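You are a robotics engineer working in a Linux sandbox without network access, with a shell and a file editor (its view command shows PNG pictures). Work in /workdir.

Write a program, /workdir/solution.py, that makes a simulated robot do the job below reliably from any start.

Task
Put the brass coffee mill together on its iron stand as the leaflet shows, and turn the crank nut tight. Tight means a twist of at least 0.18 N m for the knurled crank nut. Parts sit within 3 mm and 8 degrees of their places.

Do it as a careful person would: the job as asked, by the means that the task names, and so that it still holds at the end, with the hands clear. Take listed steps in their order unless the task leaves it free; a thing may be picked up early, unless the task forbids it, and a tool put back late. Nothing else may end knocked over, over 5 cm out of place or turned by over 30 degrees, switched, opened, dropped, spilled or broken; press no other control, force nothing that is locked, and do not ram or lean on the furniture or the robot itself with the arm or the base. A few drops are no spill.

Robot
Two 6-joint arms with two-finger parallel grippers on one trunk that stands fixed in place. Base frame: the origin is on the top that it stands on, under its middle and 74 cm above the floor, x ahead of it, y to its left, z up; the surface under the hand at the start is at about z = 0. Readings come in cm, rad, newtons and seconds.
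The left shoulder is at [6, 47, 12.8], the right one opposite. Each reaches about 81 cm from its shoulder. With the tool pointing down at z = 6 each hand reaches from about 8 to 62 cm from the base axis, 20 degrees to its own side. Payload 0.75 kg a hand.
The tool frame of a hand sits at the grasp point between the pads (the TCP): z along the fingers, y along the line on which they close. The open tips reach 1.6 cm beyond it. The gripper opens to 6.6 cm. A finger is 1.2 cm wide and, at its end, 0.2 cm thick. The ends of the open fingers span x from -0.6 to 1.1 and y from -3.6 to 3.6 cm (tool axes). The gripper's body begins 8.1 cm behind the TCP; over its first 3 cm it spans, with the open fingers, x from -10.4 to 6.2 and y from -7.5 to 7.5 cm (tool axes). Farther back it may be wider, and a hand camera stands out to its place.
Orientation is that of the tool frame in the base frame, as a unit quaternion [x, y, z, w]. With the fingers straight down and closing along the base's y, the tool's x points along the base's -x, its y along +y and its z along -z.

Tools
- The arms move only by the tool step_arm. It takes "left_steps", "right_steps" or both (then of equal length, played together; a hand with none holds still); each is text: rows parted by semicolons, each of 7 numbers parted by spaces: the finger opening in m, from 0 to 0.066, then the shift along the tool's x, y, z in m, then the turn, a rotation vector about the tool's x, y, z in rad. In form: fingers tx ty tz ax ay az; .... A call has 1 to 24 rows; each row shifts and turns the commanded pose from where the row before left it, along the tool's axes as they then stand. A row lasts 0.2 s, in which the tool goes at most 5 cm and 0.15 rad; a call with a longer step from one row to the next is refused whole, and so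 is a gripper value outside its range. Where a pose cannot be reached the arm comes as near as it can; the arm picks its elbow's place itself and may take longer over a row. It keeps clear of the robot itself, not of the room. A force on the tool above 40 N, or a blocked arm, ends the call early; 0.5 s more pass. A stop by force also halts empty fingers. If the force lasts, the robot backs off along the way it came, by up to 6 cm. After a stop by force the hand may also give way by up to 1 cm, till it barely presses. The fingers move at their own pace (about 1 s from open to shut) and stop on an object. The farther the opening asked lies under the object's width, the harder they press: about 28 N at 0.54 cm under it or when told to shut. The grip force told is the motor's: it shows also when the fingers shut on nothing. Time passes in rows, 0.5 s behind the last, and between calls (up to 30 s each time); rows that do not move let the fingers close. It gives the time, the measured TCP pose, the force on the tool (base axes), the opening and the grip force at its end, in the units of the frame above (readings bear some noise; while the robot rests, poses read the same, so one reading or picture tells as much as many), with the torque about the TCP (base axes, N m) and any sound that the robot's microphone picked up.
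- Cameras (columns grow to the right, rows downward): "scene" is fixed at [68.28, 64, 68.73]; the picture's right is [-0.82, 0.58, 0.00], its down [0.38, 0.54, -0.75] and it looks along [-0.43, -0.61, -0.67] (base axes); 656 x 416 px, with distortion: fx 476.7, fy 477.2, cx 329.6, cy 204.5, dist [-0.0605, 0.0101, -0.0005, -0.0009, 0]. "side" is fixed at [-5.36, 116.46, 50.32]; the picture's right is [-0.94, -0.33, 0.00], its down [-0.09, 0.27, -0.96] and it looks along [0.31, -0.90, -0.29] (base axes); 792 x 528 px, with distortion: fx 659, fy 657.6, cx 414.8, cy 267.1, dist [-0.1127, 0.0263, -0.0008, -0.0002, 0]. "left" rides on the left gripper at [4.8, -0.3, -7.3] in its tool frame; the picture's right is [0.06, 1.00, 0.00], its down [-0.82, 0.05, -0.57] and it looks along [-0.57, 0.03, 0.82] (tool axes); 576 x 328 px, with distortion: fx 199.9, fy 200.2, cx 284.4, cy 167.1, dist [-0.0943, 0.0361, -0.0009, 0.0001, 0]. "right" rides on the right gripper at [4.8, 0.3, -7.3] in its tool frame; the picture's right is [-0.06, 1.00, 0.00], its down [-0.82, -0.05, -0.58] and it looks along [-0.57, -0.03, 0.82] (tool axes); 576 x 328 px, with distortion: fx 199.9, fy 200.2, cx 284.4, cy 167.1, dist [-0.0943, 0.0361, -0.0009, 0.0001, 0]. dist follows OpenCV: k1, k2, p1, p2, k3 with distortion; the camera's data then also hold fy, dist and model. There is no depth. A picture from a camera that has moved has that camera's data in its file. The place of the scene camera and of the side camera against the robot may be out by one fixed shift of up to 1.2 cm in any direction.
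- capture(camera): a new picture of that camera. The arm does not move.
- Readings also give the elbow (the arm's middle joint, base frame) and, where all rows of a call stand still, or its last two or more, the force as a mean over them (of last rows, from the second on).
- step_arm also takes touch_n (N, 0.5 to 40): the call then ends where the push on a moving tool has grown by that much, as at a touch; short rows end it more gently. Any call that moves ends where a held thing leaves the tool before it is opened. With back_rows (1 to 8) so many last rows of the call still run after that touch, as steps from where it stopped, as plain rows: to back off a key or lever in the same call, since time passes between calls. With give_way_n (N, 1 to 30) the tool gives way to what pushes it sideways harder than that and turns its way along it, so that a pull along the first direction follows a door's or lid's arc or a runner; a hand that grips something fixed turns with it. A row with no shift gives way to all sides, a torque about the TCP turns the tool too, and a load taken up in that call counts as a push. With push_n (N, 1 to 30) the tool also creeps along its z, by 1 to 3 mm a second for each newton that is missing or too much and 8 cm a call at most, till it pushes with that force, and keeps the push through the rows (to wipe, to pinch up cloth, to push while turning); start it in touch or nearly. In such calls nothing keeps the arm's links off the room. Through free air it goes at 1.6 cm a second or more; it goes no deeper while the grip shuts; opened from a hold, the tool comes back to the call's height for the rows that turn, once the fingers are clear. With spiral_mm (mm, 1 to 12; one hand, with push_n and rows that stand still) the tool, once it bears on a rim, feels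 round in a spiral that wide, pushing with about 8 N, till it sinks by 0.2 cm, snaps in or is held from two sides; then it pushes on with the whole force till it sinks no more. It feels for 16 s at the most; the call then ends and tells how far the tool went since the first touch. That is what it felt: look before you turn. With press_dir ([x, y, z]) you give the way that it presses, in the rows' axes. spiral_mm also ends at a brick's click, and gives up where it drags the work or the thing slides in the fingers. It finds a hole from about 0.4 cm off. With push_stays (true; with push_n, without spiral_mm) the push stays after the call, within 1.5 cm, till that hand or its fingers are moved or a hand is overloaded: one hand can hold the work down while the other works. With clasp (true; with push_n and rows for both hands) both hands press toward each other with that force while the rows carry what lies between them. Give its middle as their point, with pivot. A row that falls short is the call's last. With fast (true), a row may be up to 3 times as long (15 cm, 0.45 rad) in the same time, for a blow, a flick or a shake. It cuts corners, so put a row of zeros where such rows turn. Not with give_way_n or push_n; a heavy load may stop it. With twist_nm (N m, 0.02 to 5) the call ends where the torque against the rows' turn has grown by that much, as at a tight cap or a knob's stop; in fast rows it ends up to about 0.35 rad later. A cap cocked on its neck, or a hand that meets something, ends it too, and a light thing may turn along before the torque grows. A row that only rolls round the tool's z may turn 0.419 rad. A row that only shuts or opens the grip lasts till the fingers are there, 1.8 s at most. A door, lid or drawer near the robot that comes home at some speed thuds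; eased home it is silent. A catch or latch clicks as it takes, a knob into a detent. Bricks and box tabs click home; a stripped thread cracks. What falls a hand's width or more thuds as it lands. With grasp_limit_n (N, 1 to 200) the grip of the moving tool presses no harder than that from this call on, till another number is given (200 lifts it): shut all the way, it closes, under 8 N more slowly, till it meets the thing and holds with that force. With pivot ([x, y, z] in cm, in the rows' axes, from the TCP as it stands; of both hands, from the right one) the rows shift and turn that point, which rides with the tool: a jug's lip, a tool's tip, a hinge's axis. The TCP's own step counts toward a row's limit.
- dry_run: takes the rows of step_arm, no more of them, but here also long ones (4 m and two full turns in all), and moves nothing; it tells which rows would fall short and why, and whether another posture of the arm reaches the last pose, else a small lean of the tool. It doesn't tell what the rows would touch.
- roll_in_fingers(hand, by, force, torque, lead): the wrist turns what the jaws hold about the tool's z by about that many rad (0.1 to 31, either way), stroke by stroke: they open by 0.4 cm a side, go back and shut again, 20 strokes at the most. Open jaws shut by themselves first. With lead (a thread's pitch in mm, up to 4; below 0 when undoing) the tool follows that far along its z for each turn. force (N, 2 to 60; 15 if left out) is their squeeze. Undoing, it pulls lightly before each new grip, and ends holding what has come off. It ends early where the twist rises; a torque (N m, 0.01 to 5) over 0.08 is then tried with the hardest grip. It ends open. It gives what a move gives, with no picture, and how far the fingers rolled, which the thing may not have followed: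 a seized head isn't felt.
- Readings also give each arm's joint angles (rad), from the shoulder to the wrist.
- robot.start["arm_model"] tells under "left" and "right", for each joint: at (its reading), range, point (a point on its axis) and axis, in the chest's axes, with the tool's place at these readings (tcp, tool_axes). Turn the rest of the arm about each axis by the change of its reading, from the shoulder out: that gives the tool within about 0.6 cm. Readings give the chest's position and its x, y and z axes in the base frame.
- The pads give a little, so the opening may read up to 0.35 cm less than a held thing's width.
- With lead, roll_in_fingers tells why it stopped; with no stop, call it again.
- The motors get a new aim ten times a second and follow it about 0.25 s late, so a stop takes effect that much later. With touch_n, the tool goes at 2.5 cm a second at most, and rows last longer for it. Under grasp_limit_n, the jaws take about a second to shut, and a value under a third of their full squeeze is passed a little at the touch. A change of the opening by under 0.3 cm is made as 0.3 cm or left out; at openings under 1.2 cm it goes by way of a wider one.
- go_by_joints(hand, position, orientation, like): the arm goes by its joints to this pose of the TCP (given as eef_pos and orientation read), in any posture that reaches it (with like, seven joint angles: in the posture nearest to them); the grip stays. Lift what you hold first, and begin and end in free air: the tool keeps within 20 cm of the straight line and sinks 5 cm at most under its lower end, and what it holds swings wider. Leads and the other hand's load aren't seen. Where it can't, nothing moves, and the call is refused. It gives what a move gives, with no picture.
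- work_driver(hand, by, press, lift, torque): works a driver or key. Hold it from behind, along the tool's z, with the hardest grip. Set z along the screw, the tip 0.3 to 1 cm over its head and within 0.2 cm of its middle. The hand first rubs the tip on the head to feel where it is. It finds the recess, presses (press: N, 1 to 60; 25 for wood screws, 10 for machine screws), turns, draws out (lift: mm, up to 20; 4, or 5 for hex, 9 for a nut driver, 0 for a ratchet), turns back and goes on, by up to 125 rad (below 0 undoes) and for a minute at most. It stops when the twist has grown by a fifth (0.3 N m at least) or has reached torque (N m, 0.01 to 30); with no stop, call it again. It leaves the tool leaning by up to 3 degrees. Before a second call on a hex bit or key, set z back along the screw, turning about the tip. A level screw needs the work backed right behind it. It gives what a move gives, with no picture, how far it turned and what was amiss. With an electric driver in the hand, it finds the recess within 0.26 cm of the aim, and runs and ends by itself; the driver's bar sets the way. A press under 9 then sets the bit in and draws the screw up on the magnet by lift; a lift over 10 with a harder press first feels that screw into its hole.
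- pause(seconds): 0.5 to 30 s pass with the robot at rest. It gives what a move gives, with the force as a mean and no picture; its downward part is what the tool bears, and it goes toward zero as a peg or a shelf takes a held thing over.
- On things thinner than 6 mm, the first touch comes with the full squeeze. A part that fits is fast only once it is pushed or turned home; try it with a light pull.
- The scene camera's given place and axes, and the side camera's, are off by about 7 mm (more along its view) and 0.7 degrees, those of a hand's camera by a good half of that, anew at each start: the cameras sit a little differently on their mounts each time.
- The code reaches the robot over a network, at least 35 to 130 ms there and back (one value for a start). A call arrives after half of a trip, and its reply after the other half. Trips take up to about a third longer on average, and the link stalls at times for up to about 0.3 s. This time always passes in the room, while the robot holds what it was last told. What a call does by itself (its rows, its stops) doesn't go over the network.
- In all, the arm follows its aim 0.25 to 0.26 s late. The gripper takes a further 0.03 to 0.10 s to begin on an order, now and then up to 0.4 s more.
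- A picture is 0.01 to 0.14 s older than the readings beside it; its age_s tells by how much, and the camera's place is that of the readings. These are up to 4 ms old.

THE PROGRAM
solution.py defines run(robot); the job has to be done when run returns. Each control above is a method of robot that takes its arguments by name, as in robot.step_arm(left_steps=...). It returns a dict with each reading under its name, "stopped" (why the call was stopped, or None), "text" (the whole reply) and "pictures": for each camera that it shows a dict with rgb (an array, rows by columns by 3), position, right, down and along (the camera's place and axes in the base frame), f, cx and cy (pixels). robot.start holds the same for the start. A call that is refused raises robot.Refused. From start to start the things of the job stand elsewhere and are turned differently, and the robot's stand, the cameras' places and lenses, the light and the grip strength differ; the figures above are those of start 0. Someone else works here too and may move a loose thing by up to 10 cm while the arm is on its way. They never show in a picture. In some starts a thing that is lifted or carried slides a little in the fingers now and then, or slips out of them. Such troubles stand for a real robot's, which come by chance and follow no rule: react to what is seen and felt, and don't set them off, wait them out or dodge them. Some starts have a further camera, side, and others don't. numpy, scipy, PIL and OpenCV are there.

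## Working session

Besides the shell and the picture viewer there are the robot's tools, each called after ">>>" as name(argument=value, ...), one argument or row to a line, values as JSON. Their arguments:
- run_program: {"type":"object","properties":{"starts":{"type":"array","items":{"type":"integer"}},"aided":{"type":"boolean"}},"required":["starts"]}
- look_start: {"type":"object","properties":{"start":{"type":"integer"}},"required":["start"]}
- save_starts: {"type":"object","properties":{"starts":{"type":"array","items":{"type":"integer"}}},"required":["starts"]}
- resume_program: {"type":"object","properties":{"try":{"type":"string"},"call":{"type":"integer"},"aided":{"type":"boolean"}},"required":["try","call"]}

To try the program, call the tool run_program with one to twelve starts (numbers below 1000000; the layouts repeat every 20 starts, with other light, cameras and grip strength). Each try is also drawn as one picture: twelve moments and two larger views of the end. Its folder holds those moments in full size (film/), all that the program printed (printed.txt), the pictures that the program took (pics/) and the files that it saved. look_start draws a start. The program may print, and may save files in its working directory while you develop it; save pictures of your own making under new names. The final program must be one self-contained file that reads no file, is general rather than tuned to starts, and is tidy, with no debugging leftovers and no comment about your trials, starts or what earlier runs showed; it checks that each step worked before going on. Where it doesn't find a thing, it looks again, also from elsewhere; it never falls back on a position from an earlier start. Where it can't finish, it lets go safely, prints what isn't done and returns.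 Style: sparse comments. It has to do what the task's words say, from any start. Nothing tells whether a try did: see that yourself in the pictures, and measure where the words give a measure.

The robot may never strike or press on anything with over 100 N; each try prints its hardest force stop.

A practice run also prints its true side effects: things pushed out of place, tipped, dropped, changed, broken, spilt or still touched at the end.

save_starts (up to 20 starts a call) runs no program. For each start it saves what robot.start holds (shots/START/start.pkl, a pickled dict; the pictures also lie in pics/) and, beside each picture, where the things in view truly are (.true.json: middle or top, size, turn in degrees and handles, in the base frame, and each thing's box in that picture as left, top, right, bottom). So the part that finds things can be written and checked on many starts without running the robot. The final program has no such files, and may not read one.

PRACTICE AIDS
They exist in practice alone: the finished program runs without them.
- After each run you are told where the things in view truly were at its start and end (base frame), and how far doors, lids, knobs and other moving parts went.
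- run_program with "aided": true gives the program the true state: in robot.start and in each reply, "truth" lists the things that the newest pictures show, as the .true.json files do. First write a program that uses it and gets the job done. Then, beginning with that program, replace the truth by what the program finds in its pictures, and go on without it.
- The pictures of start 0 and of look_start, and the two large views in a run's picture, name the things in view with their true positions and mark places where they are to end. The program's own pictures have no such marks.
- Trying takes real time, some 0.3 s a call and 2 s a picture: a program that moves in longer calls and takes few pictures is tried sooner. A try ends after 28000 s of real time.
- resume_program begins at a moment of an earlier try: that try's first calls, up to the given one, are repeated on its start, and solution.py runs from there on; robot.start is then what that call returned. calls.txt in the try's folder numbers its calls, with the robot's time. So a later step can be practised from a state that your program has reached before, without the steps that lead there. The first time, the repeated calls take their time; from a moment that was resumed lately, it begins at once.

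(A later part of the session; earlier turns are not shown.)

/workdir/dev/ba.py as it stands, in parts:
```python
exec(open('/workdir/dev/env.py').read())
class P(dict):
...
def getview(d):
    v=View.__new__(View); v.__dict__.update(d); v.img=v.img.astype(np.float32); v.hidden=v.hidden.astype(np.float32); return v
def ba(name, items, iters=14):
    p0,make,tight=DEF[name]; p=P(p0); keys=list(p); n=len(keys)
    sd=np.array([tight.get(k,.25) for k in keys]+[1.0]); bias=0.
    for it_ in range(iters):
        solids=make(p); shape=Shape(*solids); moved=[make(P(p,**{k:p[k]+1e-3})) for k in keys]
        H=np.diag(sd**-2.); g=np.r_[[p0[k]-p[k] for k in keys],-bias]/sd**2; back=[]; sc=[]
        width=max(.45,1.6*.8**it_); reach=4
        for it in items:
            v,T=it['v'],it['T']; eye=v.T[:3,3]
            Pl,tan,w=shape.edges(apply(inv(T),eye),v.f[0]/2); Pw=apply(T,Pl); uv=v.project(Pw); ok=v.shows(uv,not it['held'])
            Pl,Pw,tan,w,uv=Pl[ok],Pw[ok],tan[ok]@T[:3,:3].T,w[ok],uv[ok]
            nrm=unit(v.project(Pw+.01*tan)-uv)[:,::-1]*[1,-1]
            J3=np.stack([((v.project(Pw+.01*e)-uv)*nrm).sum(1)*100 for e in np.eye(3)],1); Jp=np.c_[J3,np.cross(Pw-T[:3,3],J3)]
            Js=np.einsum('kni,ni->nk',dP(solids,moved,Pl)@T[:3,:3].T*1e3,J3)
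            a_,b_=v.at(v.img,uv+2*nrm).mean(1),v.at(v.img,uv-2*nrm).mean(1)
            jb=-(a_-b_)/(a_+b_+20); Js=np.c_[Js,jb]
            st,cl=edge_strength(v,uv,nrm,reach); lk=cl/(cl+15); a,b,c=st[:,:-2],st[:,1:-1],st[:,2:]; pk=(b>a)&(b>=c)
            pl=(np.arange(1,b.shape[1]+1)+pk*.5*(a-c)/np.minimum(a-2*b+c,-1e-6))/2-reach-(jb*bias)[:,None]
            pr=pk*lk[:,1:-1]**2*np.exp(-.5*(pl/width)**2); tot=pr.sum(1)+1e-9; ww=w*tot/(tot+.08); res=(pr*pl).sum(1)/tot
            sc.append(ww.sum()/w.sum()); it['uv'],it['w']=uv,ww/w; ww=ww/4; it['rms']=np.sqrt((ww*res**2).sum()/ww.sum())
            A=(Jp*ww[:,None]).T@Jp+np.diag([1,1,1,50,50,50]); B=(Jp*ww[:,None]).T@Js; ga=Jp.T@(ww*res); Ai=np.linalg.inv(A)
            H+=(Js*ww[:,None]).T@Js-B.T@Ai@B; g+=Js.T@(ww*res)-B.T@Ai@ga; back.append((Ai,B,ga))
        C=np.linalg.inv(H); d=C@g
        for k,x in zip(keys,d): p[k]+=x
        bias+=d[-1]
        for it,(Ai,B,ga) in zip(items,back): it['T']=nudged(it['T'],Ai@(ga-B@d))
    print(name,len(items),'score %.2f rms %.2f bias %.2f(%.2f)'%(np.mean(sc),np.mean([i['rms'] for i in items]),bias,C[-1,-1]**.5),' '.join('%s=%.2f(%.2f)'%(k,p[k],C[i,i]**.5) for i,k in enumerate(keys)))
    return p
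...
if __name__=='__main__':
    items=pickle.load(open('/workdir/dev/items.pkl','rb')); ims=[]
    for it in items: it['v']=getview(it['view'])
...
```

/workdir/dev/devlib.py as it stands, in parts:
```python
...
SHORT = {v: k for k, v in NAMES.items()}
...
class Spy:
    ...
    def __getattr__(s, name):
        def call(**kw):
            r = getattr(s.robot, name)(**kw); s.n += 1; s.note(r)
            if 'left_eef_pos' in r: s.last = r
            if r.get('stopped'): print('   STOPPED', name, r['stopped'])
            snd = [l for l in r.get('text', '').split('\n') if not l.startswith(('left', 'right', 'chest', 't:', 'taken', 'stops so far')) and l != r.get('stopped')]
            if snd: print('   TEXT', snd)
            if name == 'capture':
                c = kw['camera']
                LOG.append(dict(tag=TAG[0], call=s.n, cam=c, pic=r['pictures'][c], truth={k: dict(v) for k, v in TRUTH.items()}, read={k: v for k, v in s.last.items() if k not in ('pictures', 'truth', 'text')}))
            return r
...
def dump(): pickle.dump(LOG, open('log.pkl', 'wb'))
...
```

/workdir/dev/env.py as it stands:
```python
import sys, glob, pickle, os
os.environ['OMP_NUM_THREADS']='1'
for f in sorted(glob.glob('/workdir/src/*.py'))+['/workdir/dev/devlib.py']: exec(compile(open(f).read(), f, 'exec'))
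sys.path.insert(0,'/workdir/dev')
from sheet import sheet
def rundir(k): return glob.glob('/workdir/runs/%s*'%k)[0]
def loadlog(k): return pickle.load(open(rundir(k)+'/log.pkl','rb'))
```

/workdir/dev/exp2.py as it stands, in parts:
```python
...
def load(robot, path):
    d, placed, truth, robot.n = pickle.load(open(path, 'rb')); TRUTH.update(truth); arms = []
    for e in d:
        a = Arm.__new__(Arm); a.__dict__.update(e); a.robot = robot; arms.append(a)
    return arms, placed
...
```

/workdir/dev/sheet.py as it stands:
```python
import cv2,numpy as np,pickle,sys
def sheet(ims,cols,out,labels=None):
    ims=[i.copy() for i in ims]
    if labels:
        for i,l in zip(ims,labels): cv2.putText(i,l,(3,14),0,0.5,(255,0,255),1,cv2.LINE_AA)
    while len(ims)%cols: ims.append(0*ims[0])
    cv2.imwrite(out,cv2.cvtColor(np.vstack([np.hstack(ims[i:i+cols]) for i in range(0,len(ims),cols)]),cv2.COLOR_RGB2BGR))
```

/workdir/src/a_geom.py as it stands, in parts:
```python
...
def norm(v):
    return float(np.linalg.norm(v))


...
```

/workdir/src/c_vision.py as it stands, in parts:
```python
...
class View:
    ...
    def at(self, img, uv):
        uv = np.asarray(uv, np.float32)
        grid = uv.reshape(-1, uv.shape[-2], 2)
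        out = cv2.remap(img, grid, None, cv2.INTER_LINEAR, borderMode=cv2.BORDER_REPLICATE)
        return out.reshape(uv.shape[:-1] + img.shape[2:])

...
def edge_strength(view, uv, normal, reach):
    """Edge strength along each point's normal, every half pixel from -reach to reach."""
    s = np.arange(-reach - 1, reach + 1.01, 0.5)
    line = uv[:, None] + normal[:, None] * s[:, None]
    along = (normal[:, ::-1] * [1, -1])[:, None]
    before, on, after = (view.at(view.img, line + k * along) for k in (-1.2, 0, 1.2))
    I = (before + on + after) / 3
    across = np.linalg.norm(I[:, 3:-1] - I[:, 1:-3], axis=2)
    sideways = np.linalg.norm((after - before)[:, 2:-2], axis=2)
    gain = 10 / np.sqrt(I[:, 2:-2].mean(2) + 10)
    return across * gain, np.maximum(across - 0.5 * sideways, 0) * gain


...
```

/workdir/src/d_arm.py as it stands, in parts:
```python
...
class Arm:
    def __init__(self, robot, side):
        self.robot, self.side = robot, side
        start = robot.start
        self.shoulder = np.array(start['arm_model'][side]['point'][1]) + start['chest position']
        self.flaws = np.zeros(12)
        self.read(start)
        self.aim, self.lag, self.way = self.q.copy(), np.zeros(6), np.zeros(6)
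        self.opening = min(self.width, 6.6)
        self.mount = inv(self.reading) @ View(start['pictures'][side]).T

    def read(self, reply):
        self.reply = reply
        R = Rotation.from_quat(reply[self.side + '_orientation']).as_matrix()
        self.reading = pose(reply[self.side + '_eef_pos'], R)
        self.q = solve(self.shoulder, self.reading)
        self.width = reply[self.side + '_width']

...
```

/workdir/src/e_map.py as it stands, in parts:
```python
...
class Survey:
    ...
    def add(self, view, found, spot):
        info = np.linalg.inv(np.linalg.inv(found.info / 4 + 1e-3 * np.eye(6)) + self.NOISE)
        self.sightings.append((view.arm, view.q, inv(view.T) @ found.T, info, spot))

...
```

View /workdir/pics/s.png

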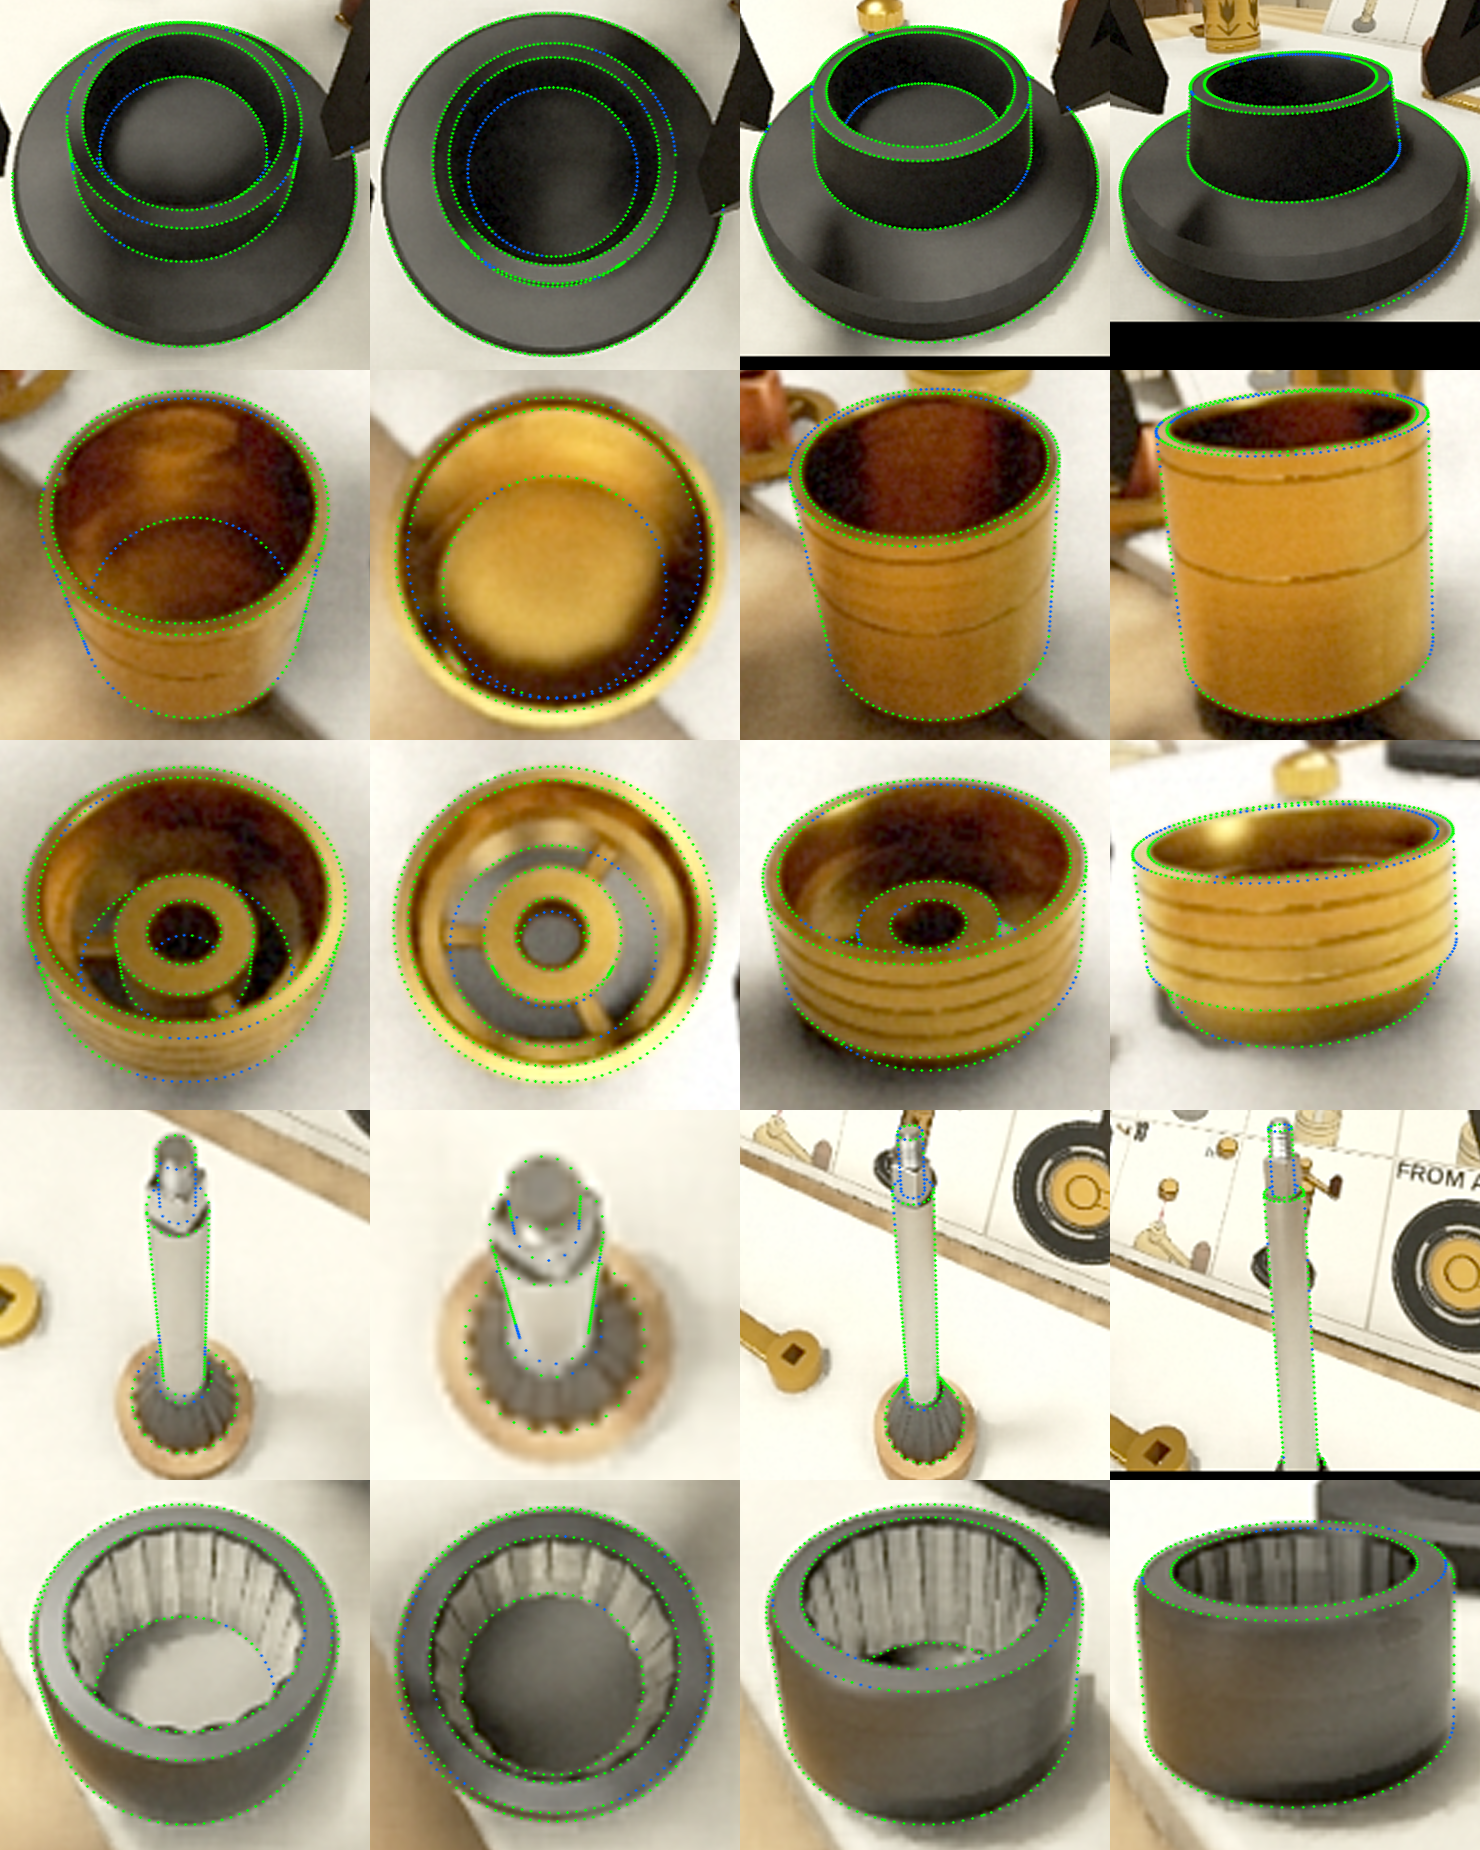

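```bash
cd /workdir && cat > dev/ba2.py <<'E'
__name__='x'
exec(open('/workdir/dev/ba.py').read())
items=pickle.load(open('/workdir/dev/items.pkl','rb'))
for it in items: it['v']=getview(it['view'])
for G in (1,1.6,2.2):
    def edge_strength(view, uv, normal, reach):
        s = np.arange(-reach - 1, reach + 1.01, 0.5)
        line = uv[:, None] + normal[:, None] * s[:, None]
        along = (normal[:, ::-1] * [1, -1])[:, None]
        before, on, after = (view.at(view.img, line + k * along) for k in (-1.2, 0, 1.2))
        I = (before + on + after) / 3
        across = np.linalg.norm(I[:, 3:-1] - I[:, 1:-3], axis=2)
        sideways = np.linalg.norm((after - before)[:, 2:-2], axis=2)
        gain = 10 / np.sqrt(I[:, 2:-2].mean(2) + 10)
        Lin = sum(view.at((view.img/255)**G*255, line + k * along) for k in (-1.2, 0, 1.2))
        return np.linalg.norm(Lin[:, 3:-1] - Lin[:, 1:-3], axis=2), np.maximum(across - 0.5 * sideways, 0) * gain
    print('gamma',G)
    for name in ('stand','cup','housing','spindle','ring','barrel'):
        ba(name,[it for it in items if it['name']==name],10)
E
python3 dev/ba2.py
```

```text
gamma 1
stand 8 score 0.79 rms 0.23 bias -0.10(0.19) R=5.50(0.02) h1=1.10(0.03) r2=5.21(0.05) h2=1.38(0.03) r3=3.51(0.02) r4=3.22(0.01) H=3.59(0.02) r5=2.78(0.01) r6=2.65(0.02) h6=3.01(0.20) fl=1.39(0.02)
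cup 13 score 0.69 rms 0.26 bias 0.49(0.15) R=2.55(0.02) H=4.80(0.02) r=2.35(0.02) c=0.10(0.05) fl=0.34(0.06)
housing 14 score 0.71 rms 0.28 bias 0.27(0.12) R=2.54(0.02) H=2.61(0.02) r=2.30(0.02) s=2.24(0.03) s0=2.07(0.03) sh=0.82(0.02) l=1.60(0.25) li=1.95(0.02) lh=1.02(0.25) hr=1.20(0.01) hh=1.23(0.02) b=0.64(0.01)
spindle 14 score 0.70 rms 0.32 bias -0.14(0.12) R=1.40(0.01) h1=1.00(0.03) h2=1.21(0.07) r3=0.69(0.01) h3=3.04(0.05) r=0.51(0.00) hs=11.96(0.05) rt=0.29(0.01) H=13.70(0.02)
ring 15 score 0.74 rms 0.23 bias 0.32(0.15) R=2.21(0.02) H=2.39(0.02) c0=0.07(0.02) h0=0.11(0.03) c1=0.11(0.01) h1=0.18(0.03) r0=1.50(0.02) r1=1.71(0.01)
barrel 9 score 0.72 rms 0.28 bias 0.46(0.17) R=2.56(0.01) H=7.00(0.02) r=2.32(0.01)
gamma 1.6
stand 8 score 0.79 rms 0.24 bias -0.54(0.19) R=5.52(0.02) h1=1.09(0.04) r2=5.27(0.05) h2=1.33(0.03) r3=3.53(0.02) r4=3.24(0.01) H=3.57(0.02) r5=2.80(0.01) r6=2.67(0.02) h6=3.01(0.19) fl=1.39(0.02)
cup 13 score 0.67 rms 0.27 bias 0.11(0.16) R=2.55(0.02) H=4.80(0.02) r=2.35(0.02) c=0.10(0.05) fl=0.35(0.06)
housing 14 score 0.71 rms 0.29 bias -0.14(0.13) R=2.54(0.02) H=2.61(0.02) r=2.30(0.02) s=2.26(0.03) s0=2.09(0.03) sh=0.81(0.02) l=1.60(0.25) li=1.95(0.02) lh=1.02(0.24) hr=1.20(0.01) hh=1.23(0.02) b=0.64(0.01)
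spindle 14 score 0.69 rms 0.31 bias -0.32(0.12) R=1.39(0.01) h1=0.99(0.03) h2=1.27(0.07) r3=0.69(0.01) h3=3.11(0.05) r=0.50(0.00) hs=11.97(0.05) rt=0.29(0.01) H=13.70(0.02)
ring 15 score 0.73 rms 0.24 bias 0.10(0.15) R=2.21(0.02) H=2.39(0.02) c0=0.07(0.02) h0=0.11(0.03) c1=0.11(0.01) h1=0.18(0.03) r0=1.50(0.02) r1=1.71(0.01)
barrel 9 score 0.72 rms 0.27 bias 0.08(0.17) R=2.56(0.01) H=7.00(0.02) r=2.32(0.01)
gamma 2.2
stand 8 score 0.75 rms 0.28 bias -0.56(0.18) R=5.51(0.02) h1=1.15(0.05) r2=5.49(0.02) h2=1.21(0.03) r3=3.49(0.02) r4=3.25(0.01) H=3.58(0.02) r5=2.81(0.01) r6=2.68(0.02) h6=3.00(0.19) fl=1.39(0.02)
cup 13 score 0.66 rms 0.27 bias -0.12(0.16) R=2.55(0.02) H=4.80(0.02) r=2.36(0.02) c=0.11(0.05) fl=0.35(0.06)
housing 14 score 0.70 rms 0.30 bias -0.42(0.13) R=2.54(0.02) H=2.61(0.02) r=2.30(0.02) s=2.26(0.03) s0=2.08(0.03) sh=0.81(0.02) l=1.60(0.25) li=1.95(0.02) lh=1.02(0.24) hr=1.19(0.01) hh=1.23(0.02) b=0.65(0.01)
spindle 14 score 0.67 rms 0.30 bias -0.37(0.13) R=1.39(0.01) h1=0.99(0.03) h2=1.27(0.07) r3=0.70(0.01) h3=3.12(0.05) r=0.51(0.00) hs=11.95(0.05) rt=0.29(0.01) H=13.70(0.02)
ring 15 score 0.73 rms 0.24 bias -0.06(0.16) R=2.21(0.02) H=2.40(0.02) c0=0.08(0.02) h0=0.11(0.03) c1=0.11(0.01) h1=0.19(0.03) r0=1.50(0.02) r1=1.71(0.01)
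barrel 9 score 0.72 rms 0.27 bias -0.20(0.17) R=2.56(0.01) H=7.00(0.02) r=2.32(0.01)
```

```bash
cd /workdir && python3 - <<'E'
s=open('src/c_vision.py').read()
s=s.replace("""    return across * gain, np.maximum(across - 0.5 * sideways, 0) * gain
""","""    light = I ** np.float32(1.3)
    return np.linalg.norm(light[:, 3:-1] - light[:, 1:-3], axis=2), np.maximum(across - 0.5 * sideways, 0) * gain
""")
open('src/c_vision.py','w').write(s)
s=open('dev/ba.py').read()
s=s.replace("sd=np.array([tight.get(k,.25) for k in keys]+[1.0])","sd=np.array([tight.get(k,.25) for k in keys]+[.1])")
open('dev/ba.py','w').write(s)
E
python3 dev/ba.py barrel bearing cover nut crank
```

```text
barrel 9 score 0.72 rms 0.28 bias 0.05(0.09) R=2.56(0.01) H=7.00(0.02) r=2.31(0.01)
bearing 5 score 0.69 rms 0.24 bias -0.00(0.09) R=2.55(0.02) H=2.80(0.02) li=1.90(0.02) s0=2.12(0.05) s=2.25(0.25) sh=0.56(0.04) t=0.99(0.03) hr=0.91(0.01) c=0.12(0.03) ch=0.18(0.08) b=0.53(0.02)
cover 7 score 0.79 rms 0.23 bias -0.00(0.10) R=2.55(0.02) H=1.69(0.02) b=0.93(0.02) h1=0.64(0.08) r2=2.42(0.03) r3=1.88(0.06) low=0.95(0.15)
nut 3 score 0.79 rms 0.28 bias 0.00(0.10) R=1.30(0.02) H=1.80(0.02) h1=1.20(0.08) r2=0.87(0.13) r3=0.45(0.25)
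crank 5 score 0.80 rms 0.25 bias -0.03(0.10) R=1.09(0.01) h=0.97(0.04) w=0.58(0.01) t=0.32(0.03) z=-0.01(0.04) e=7.90(0.12) K=7.39(0.03) k=1.01(0.02) k0=0.66(0.07) h1=0.89(0.10) h2=2.64(0.08) k3=0.62(0.03) H=3.30(0.02) b=0.37(0.01)
```

View /workdir/pics/s.png

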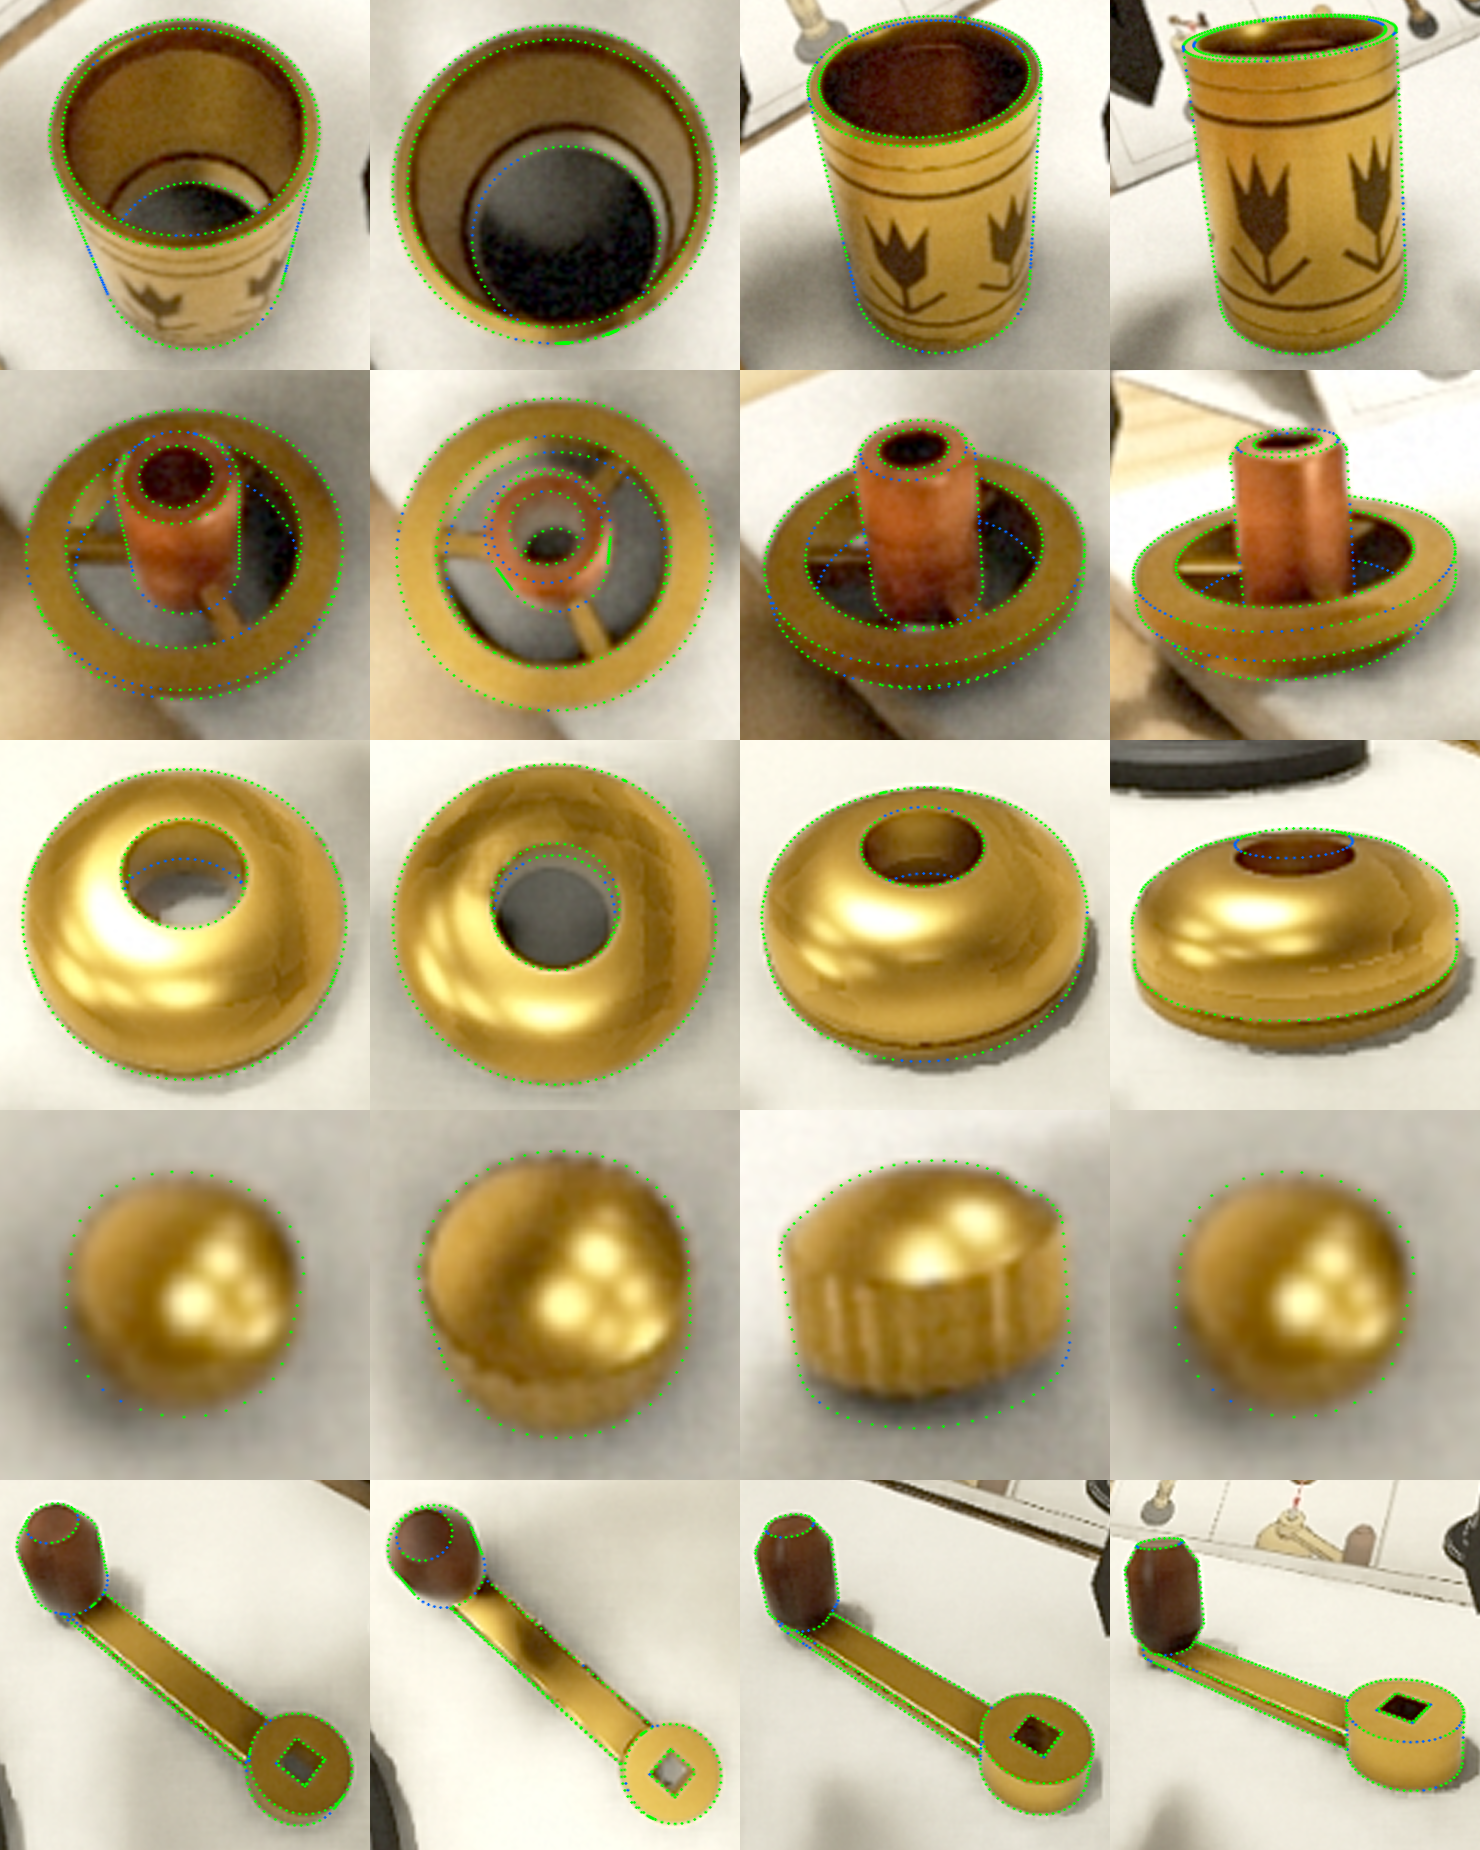

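```bash
cd /workdir && python3 - <<'E'
exec(open('dev/env.py').read())
import json
im=np.full((640,1100,3),255,np.uint8)
col=dict(stand=(0,0,0),cup=(200,0,0),housing=(0,150,0),spindle=(120,120,120),ring=(0,0,220),barrel=(200,120,0),bearing=(200,0,200),cover=(0,170,170),crank=(110,60,0),nut=(255,100,100))
def px(p): return int(550-p[1]*10),int(600-p[0]*10)
A={}
for s in range(20):
    tr={}
    for f in glob.glob('shots/%d/pics/*.true.json'%s):
        for t in json.load(open(f))['things']: tr[SHORT.get(t['name'],t['name'])]=t
    A[s]=tr
    for n,c in col.items():
        if n in tr: cv2.circle(im,px(tr[n]['centre']),5,c,-1); cv2.putText(im,str(s),np.add(px(tr[n]['centre']),(5,0)).tolist(),0,.35,c)
    st=pickle.load(open('shots/%d/start.pkl'%s,'rb'))
    print(s,'stand',tr['stand']['centre'][:2],'board',tr['white prep board']['centre'][:2],tr['white prep board']['yaw'],'L',st['left_eef_pos'],'R',st['right_eef_pos'],'sh',np.array(st['arm_model']['left']['point'][1])+st['chest position'],[(n,tr[n]['tilt']) for n in col if n in tr and tr[n]['tilt']>2], [n for n in col if n not in tr])
pickle.dump(A,open('dev/layouts.pkl','wb'))
for y in (47,-47):
    for r in (0,50,60): cv2.circle(im,px((6,y)),max(5,r*10),(150,150,150))
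for k,(n,c) in enumerate(col.items()): cv2.putText(im,n,(5,15+15*k),0,.5,c)
for x in range(0,60,10): cv2.line(im,px((x,50)),px((x,-50)),(230,230,230))
for y in range(-50,51,10): cv2.line(im,px((0,y)),px((55,y)),(230,230,230))
cv2.imwrite('pics/s.png',im[:,:,::-1])
E
```

```text
0 stand [33.1, -0.6] board [37.0, 2.0] -90.0 L [29.5, 19.6, 26.3] R [33.86, -9.38, 22.66] sh [ 5.98 47.   12.8 ] [('cup', 23)] []
1 stand [34.0, 2.0] board [37.0, 2.0] -90.0 L [27.85, 21.93, 31.14] R [34.34, -7.47, 22.51] sh [ 6.01 47.   12.79] [('ring', 20)] []
2 stand [34.0, -8.0] board [37.0, -8.0] -90.0 L [31.73, 15.43, 22.64] R [32.56, -13.42, 26.05] sh [ 6.   46.99 12.8 ] [('ring', 30), ('bearing', 26)] []
3 stand [29.0, -3.0] board [32.0, -3.0] -90.0 L [32.72, 13.54, 26.31] R [33.2, -11.61, 22.59] sh [ 6.   47.01 12.8 ] [] []
4 stand [21.1, 1.2] board [27.0, 2.0] -90.0 L [42.32, 36.82, 22.77] R [28.67, -2.72, 26.52] sh [ 5.98 46.99 12.79] [('bearing', 8)] []
5 stand [29.0, -3.0] board [32.0, -3.0] -90.0 L [31.48, 16.16, 22.67] R [34.27, -7.68, 22.5] sh [ 6.   47.04 12.78] [('housing', 5)] []
6 stand [22.7, -0.7] board [27.0, -3.0] -90.0 L [40.49, 33.56, 25.04] R [34.22, -7.92, 22.64] sh [ 5.99 46.99 12.81] [('ring', 19), ('bearing', 24)] []
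7 stand [34.0, -8.0] board [37.0, -8.0] -90.0 L [31.79, 15.34, 22.63] R [32.59, -13.52, 26.98] sh [ 6.   47.01 12.82] [] []
8 stand [34.0, -8.0] board [37.0, -8.0] -90.0 L [33.25, 11.82, 25.67] R [35.09, -22.65, 22.75] sh [ 6.   47.   12.81] [('bearing', 32)] []
9 stand [34.0, -3.0] board [37.0, -3.0] -90.0 L [35.5, 22.1, 22.74] R [27.65, -7.98, 27.86] sh [ 6.   47.   12.83] [] []
10 stand [24.0, -8.0] board [27.0, -8.0] -90.0 L [33.62, 10.89, 22.6] R [31.08, -16.81, 26.33] sh [ 6.   46.99 12.8 ] [('ring', 32)] []Traceback (most recent call last):
  File "<stdin>", line 15, in <module>
KeyError: 'white prep board'
```

View /workdir/pics/s.png

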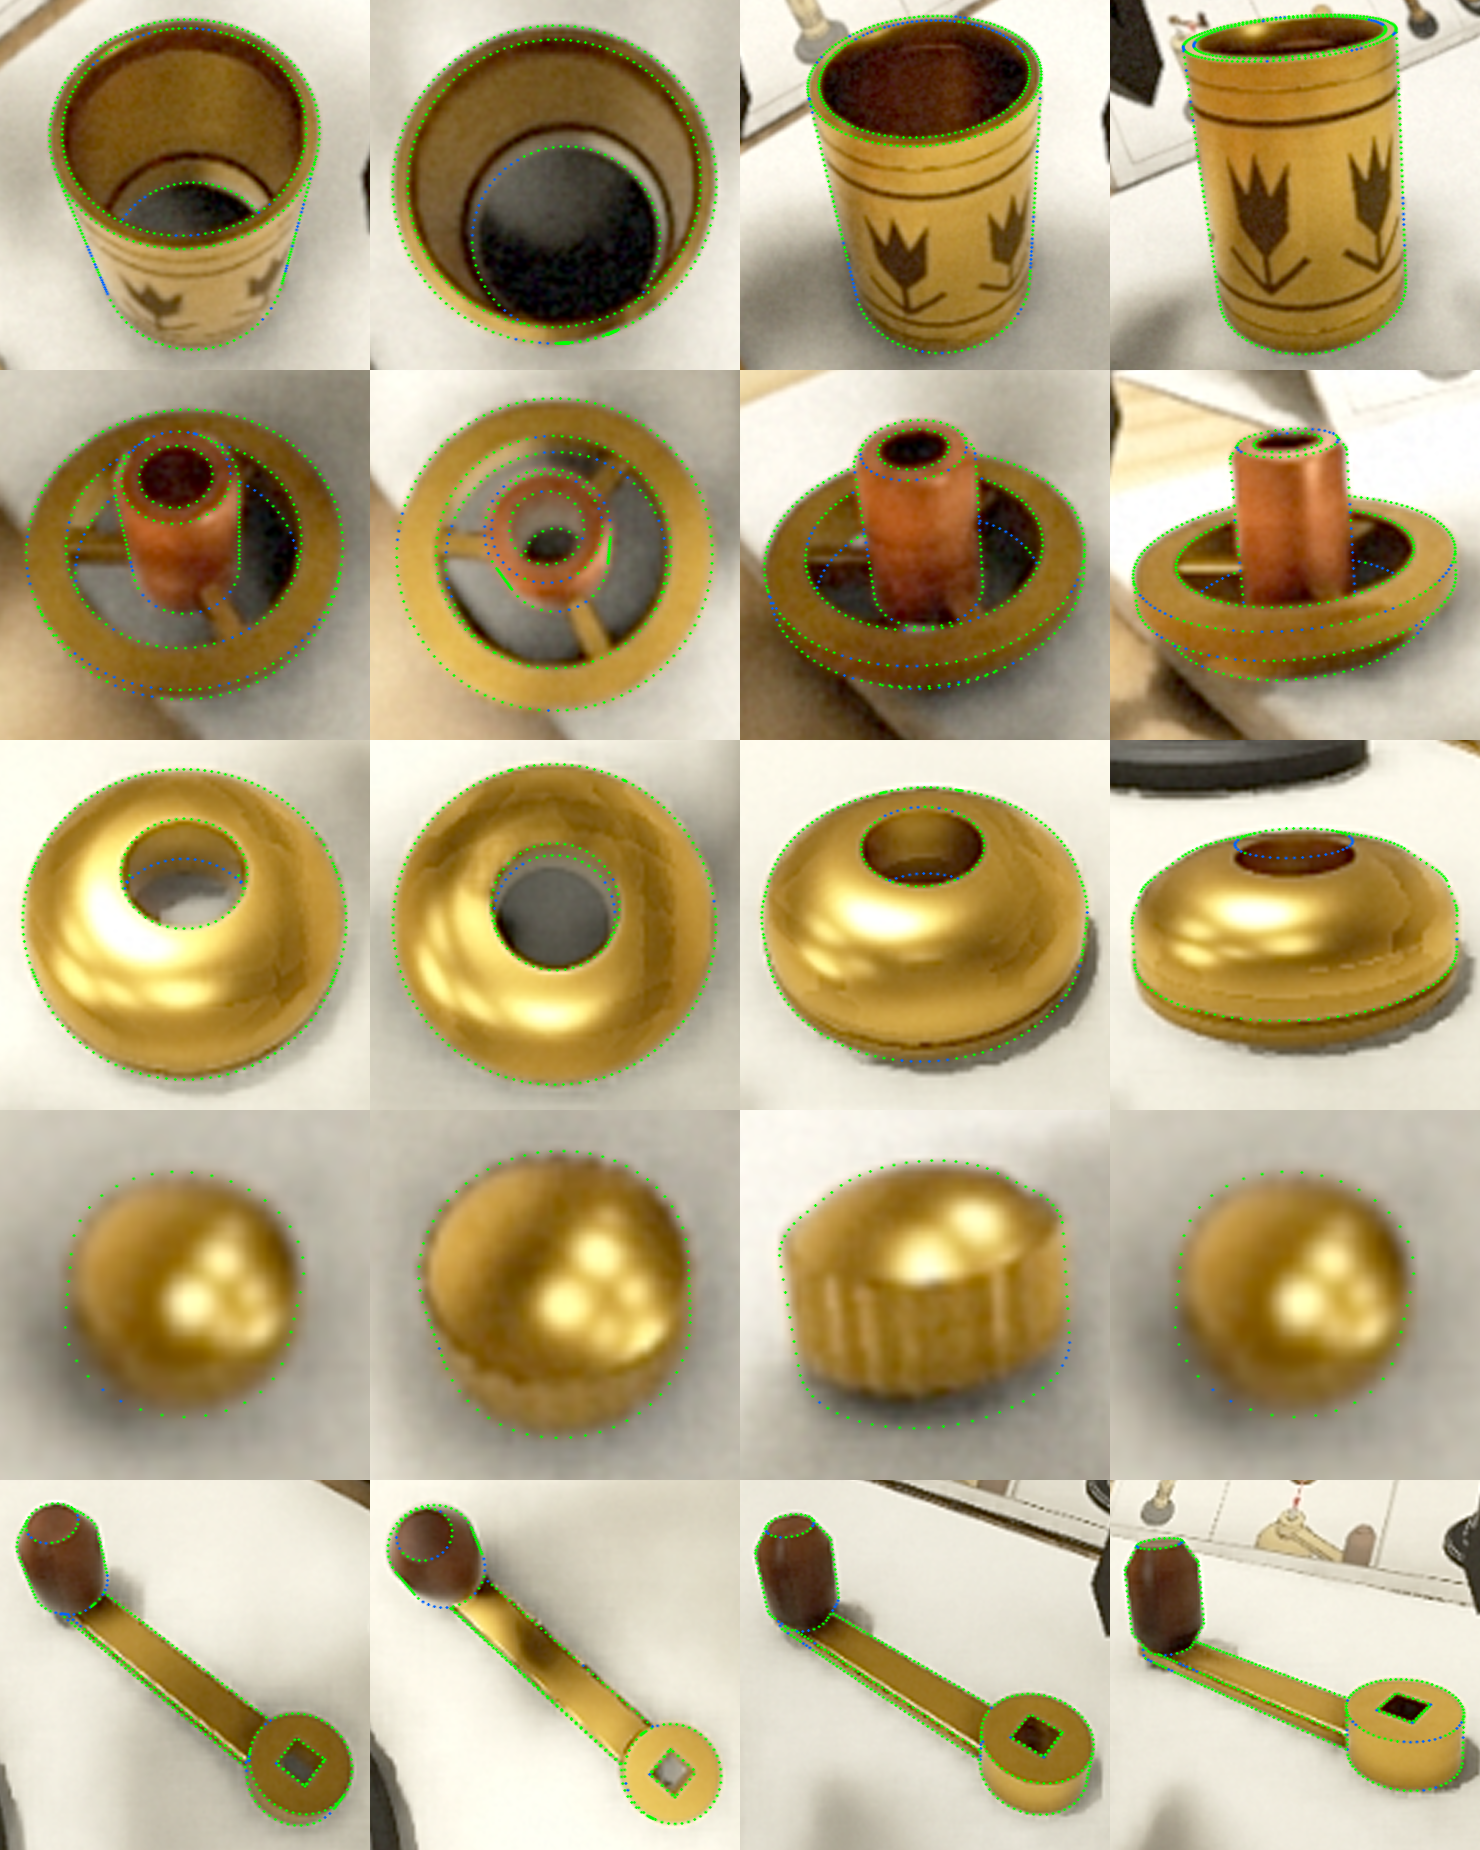

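```bash
cd /workdir && python3 - <<'E'
exec(open('dev/env.py').read())
import json
im=np.full((640,1100,3),255,np.uint8)
col=dict(stand=(0,0,0),cup=(200,0,0),housing=(0,150,0),spindle=(120,120,120),ring=(0,0,220),barrel=(200,120,0),bearing=(200,0,200),cover=(0,170,170),crank=(110,60,0),nut=(255,100,100))
def px(p): return int(550-p[1]*10),int(600-p[0]*10)
A={}
for s in range(20):
    tr={}
    for f in glob.glob('shots/%d/pics/*.true.json'%s):
        for t in json.load(open(f))['things']: tr[SHORT.get(t['name'],t['name'])]=t
    A[s]=tr
    for n,c in col.items():
        if n in tr: cv2.circle(im,px(tr[n]['centre']),5,c,-1); cv2.putText(im,str(s),np.add(px(tr[n]['centre']),(5,0)).tolist(),0,.35,c)
    st=pickle.load(open('shots/%d/start.pkl'%s,'rb'))
    if s>10: print(s,'stand',tr.get('stand',{}).get('centre'),'board',tr.get('white prep board',{}).get('centre'),'L',st['left_eef_pos'],'R',st['right_eef_pos'],[(n,tr[n]['tilt']) for n in col if n in tr and tr[n]['tilt']>2], [n for n in col if n not in tr])
pickle.dump(A,open('dev/layouts.pkl','wb'))
for y in (47,-47):
    for r in (0,50,60): cv2.circle(im,px((6,y)),max(5,r*10),(150,150,150))
for k,(n,c) in enumerate(col.items()): cv2.putText(im,n,(5,15+15*k),0,.5,c)
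for x in range(0,60,10): cv2.line(im,px((x,50)),px((x,-50)),(230,230,230))
for y in range(-50,51,10): cv2.line(im,px((0,y)),px((55,y)),(230,230,230))
cv2.imwrite('pics/s.png',im[:,:,::-1])
E
```

```text
11 stand [17.3, 2.3, 3.0] board None L [26.97, 32.08, 34.07] R [39.47, -47.01, 20.19] [('ring', 22), ('bearing', 30), ('cover', 24)] []
12 stand [24.0, -3.0, 3.0] board [27.0, -3.0, 1.3] L [31.43, 16.17, 22.65] R [31.49, -15.82, 22.62] [] []
13 stand [34.0, -8.0, 3.0] board [37.0, -8.0, 1.3] L [33.86, 9.92, 22.53] R [36.12, -20.89, 22.69] [('ring', 23)] []
14 stand [19.0, -8.9, 3.0] board [22.0, -3.0, 1.3] L [33.09, 12.22, 22.72] R [32.52, -13.75, 22.76] [] []
15 stand [34.5, -5.3, 3.0] board [37.0, 2.0, 1.3] L [31.44, 16.17, 22.79] R [32.59, -13.39, 22.73] [('ring', 19)] []
16 stand [21.3, -6.2, 3.0] board [27.0, -8.0, 1.3] L [34.02, 9.24, 22.65] R [35.34, -22.28, 22.83] [('cover', 22)] []
17 stand [29.0, 2.0, 3.0] board [32.0, 2.0, 1.3] L [36.38, 25.38, 22.77] R [34.9, -4.08, 22.47] [] []
18 stand [29.0, -3.0, 3.0] board [32.0, -3.0, 1.3] L [32.37, 14.15, 22.65] R [27.7, -7.62, 25.56] [('cup', 27)] []
19 stand [28.2, 5.0, 3.0] board [32.0, 7.0, 1.3] L [34.42, 33.67, 22.94] R [28.73, 0.27, 21.98] [('cup', 22), ('housing', 18), ('ring', 26), ('bearing', 8), ('cover', 20)] []
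```

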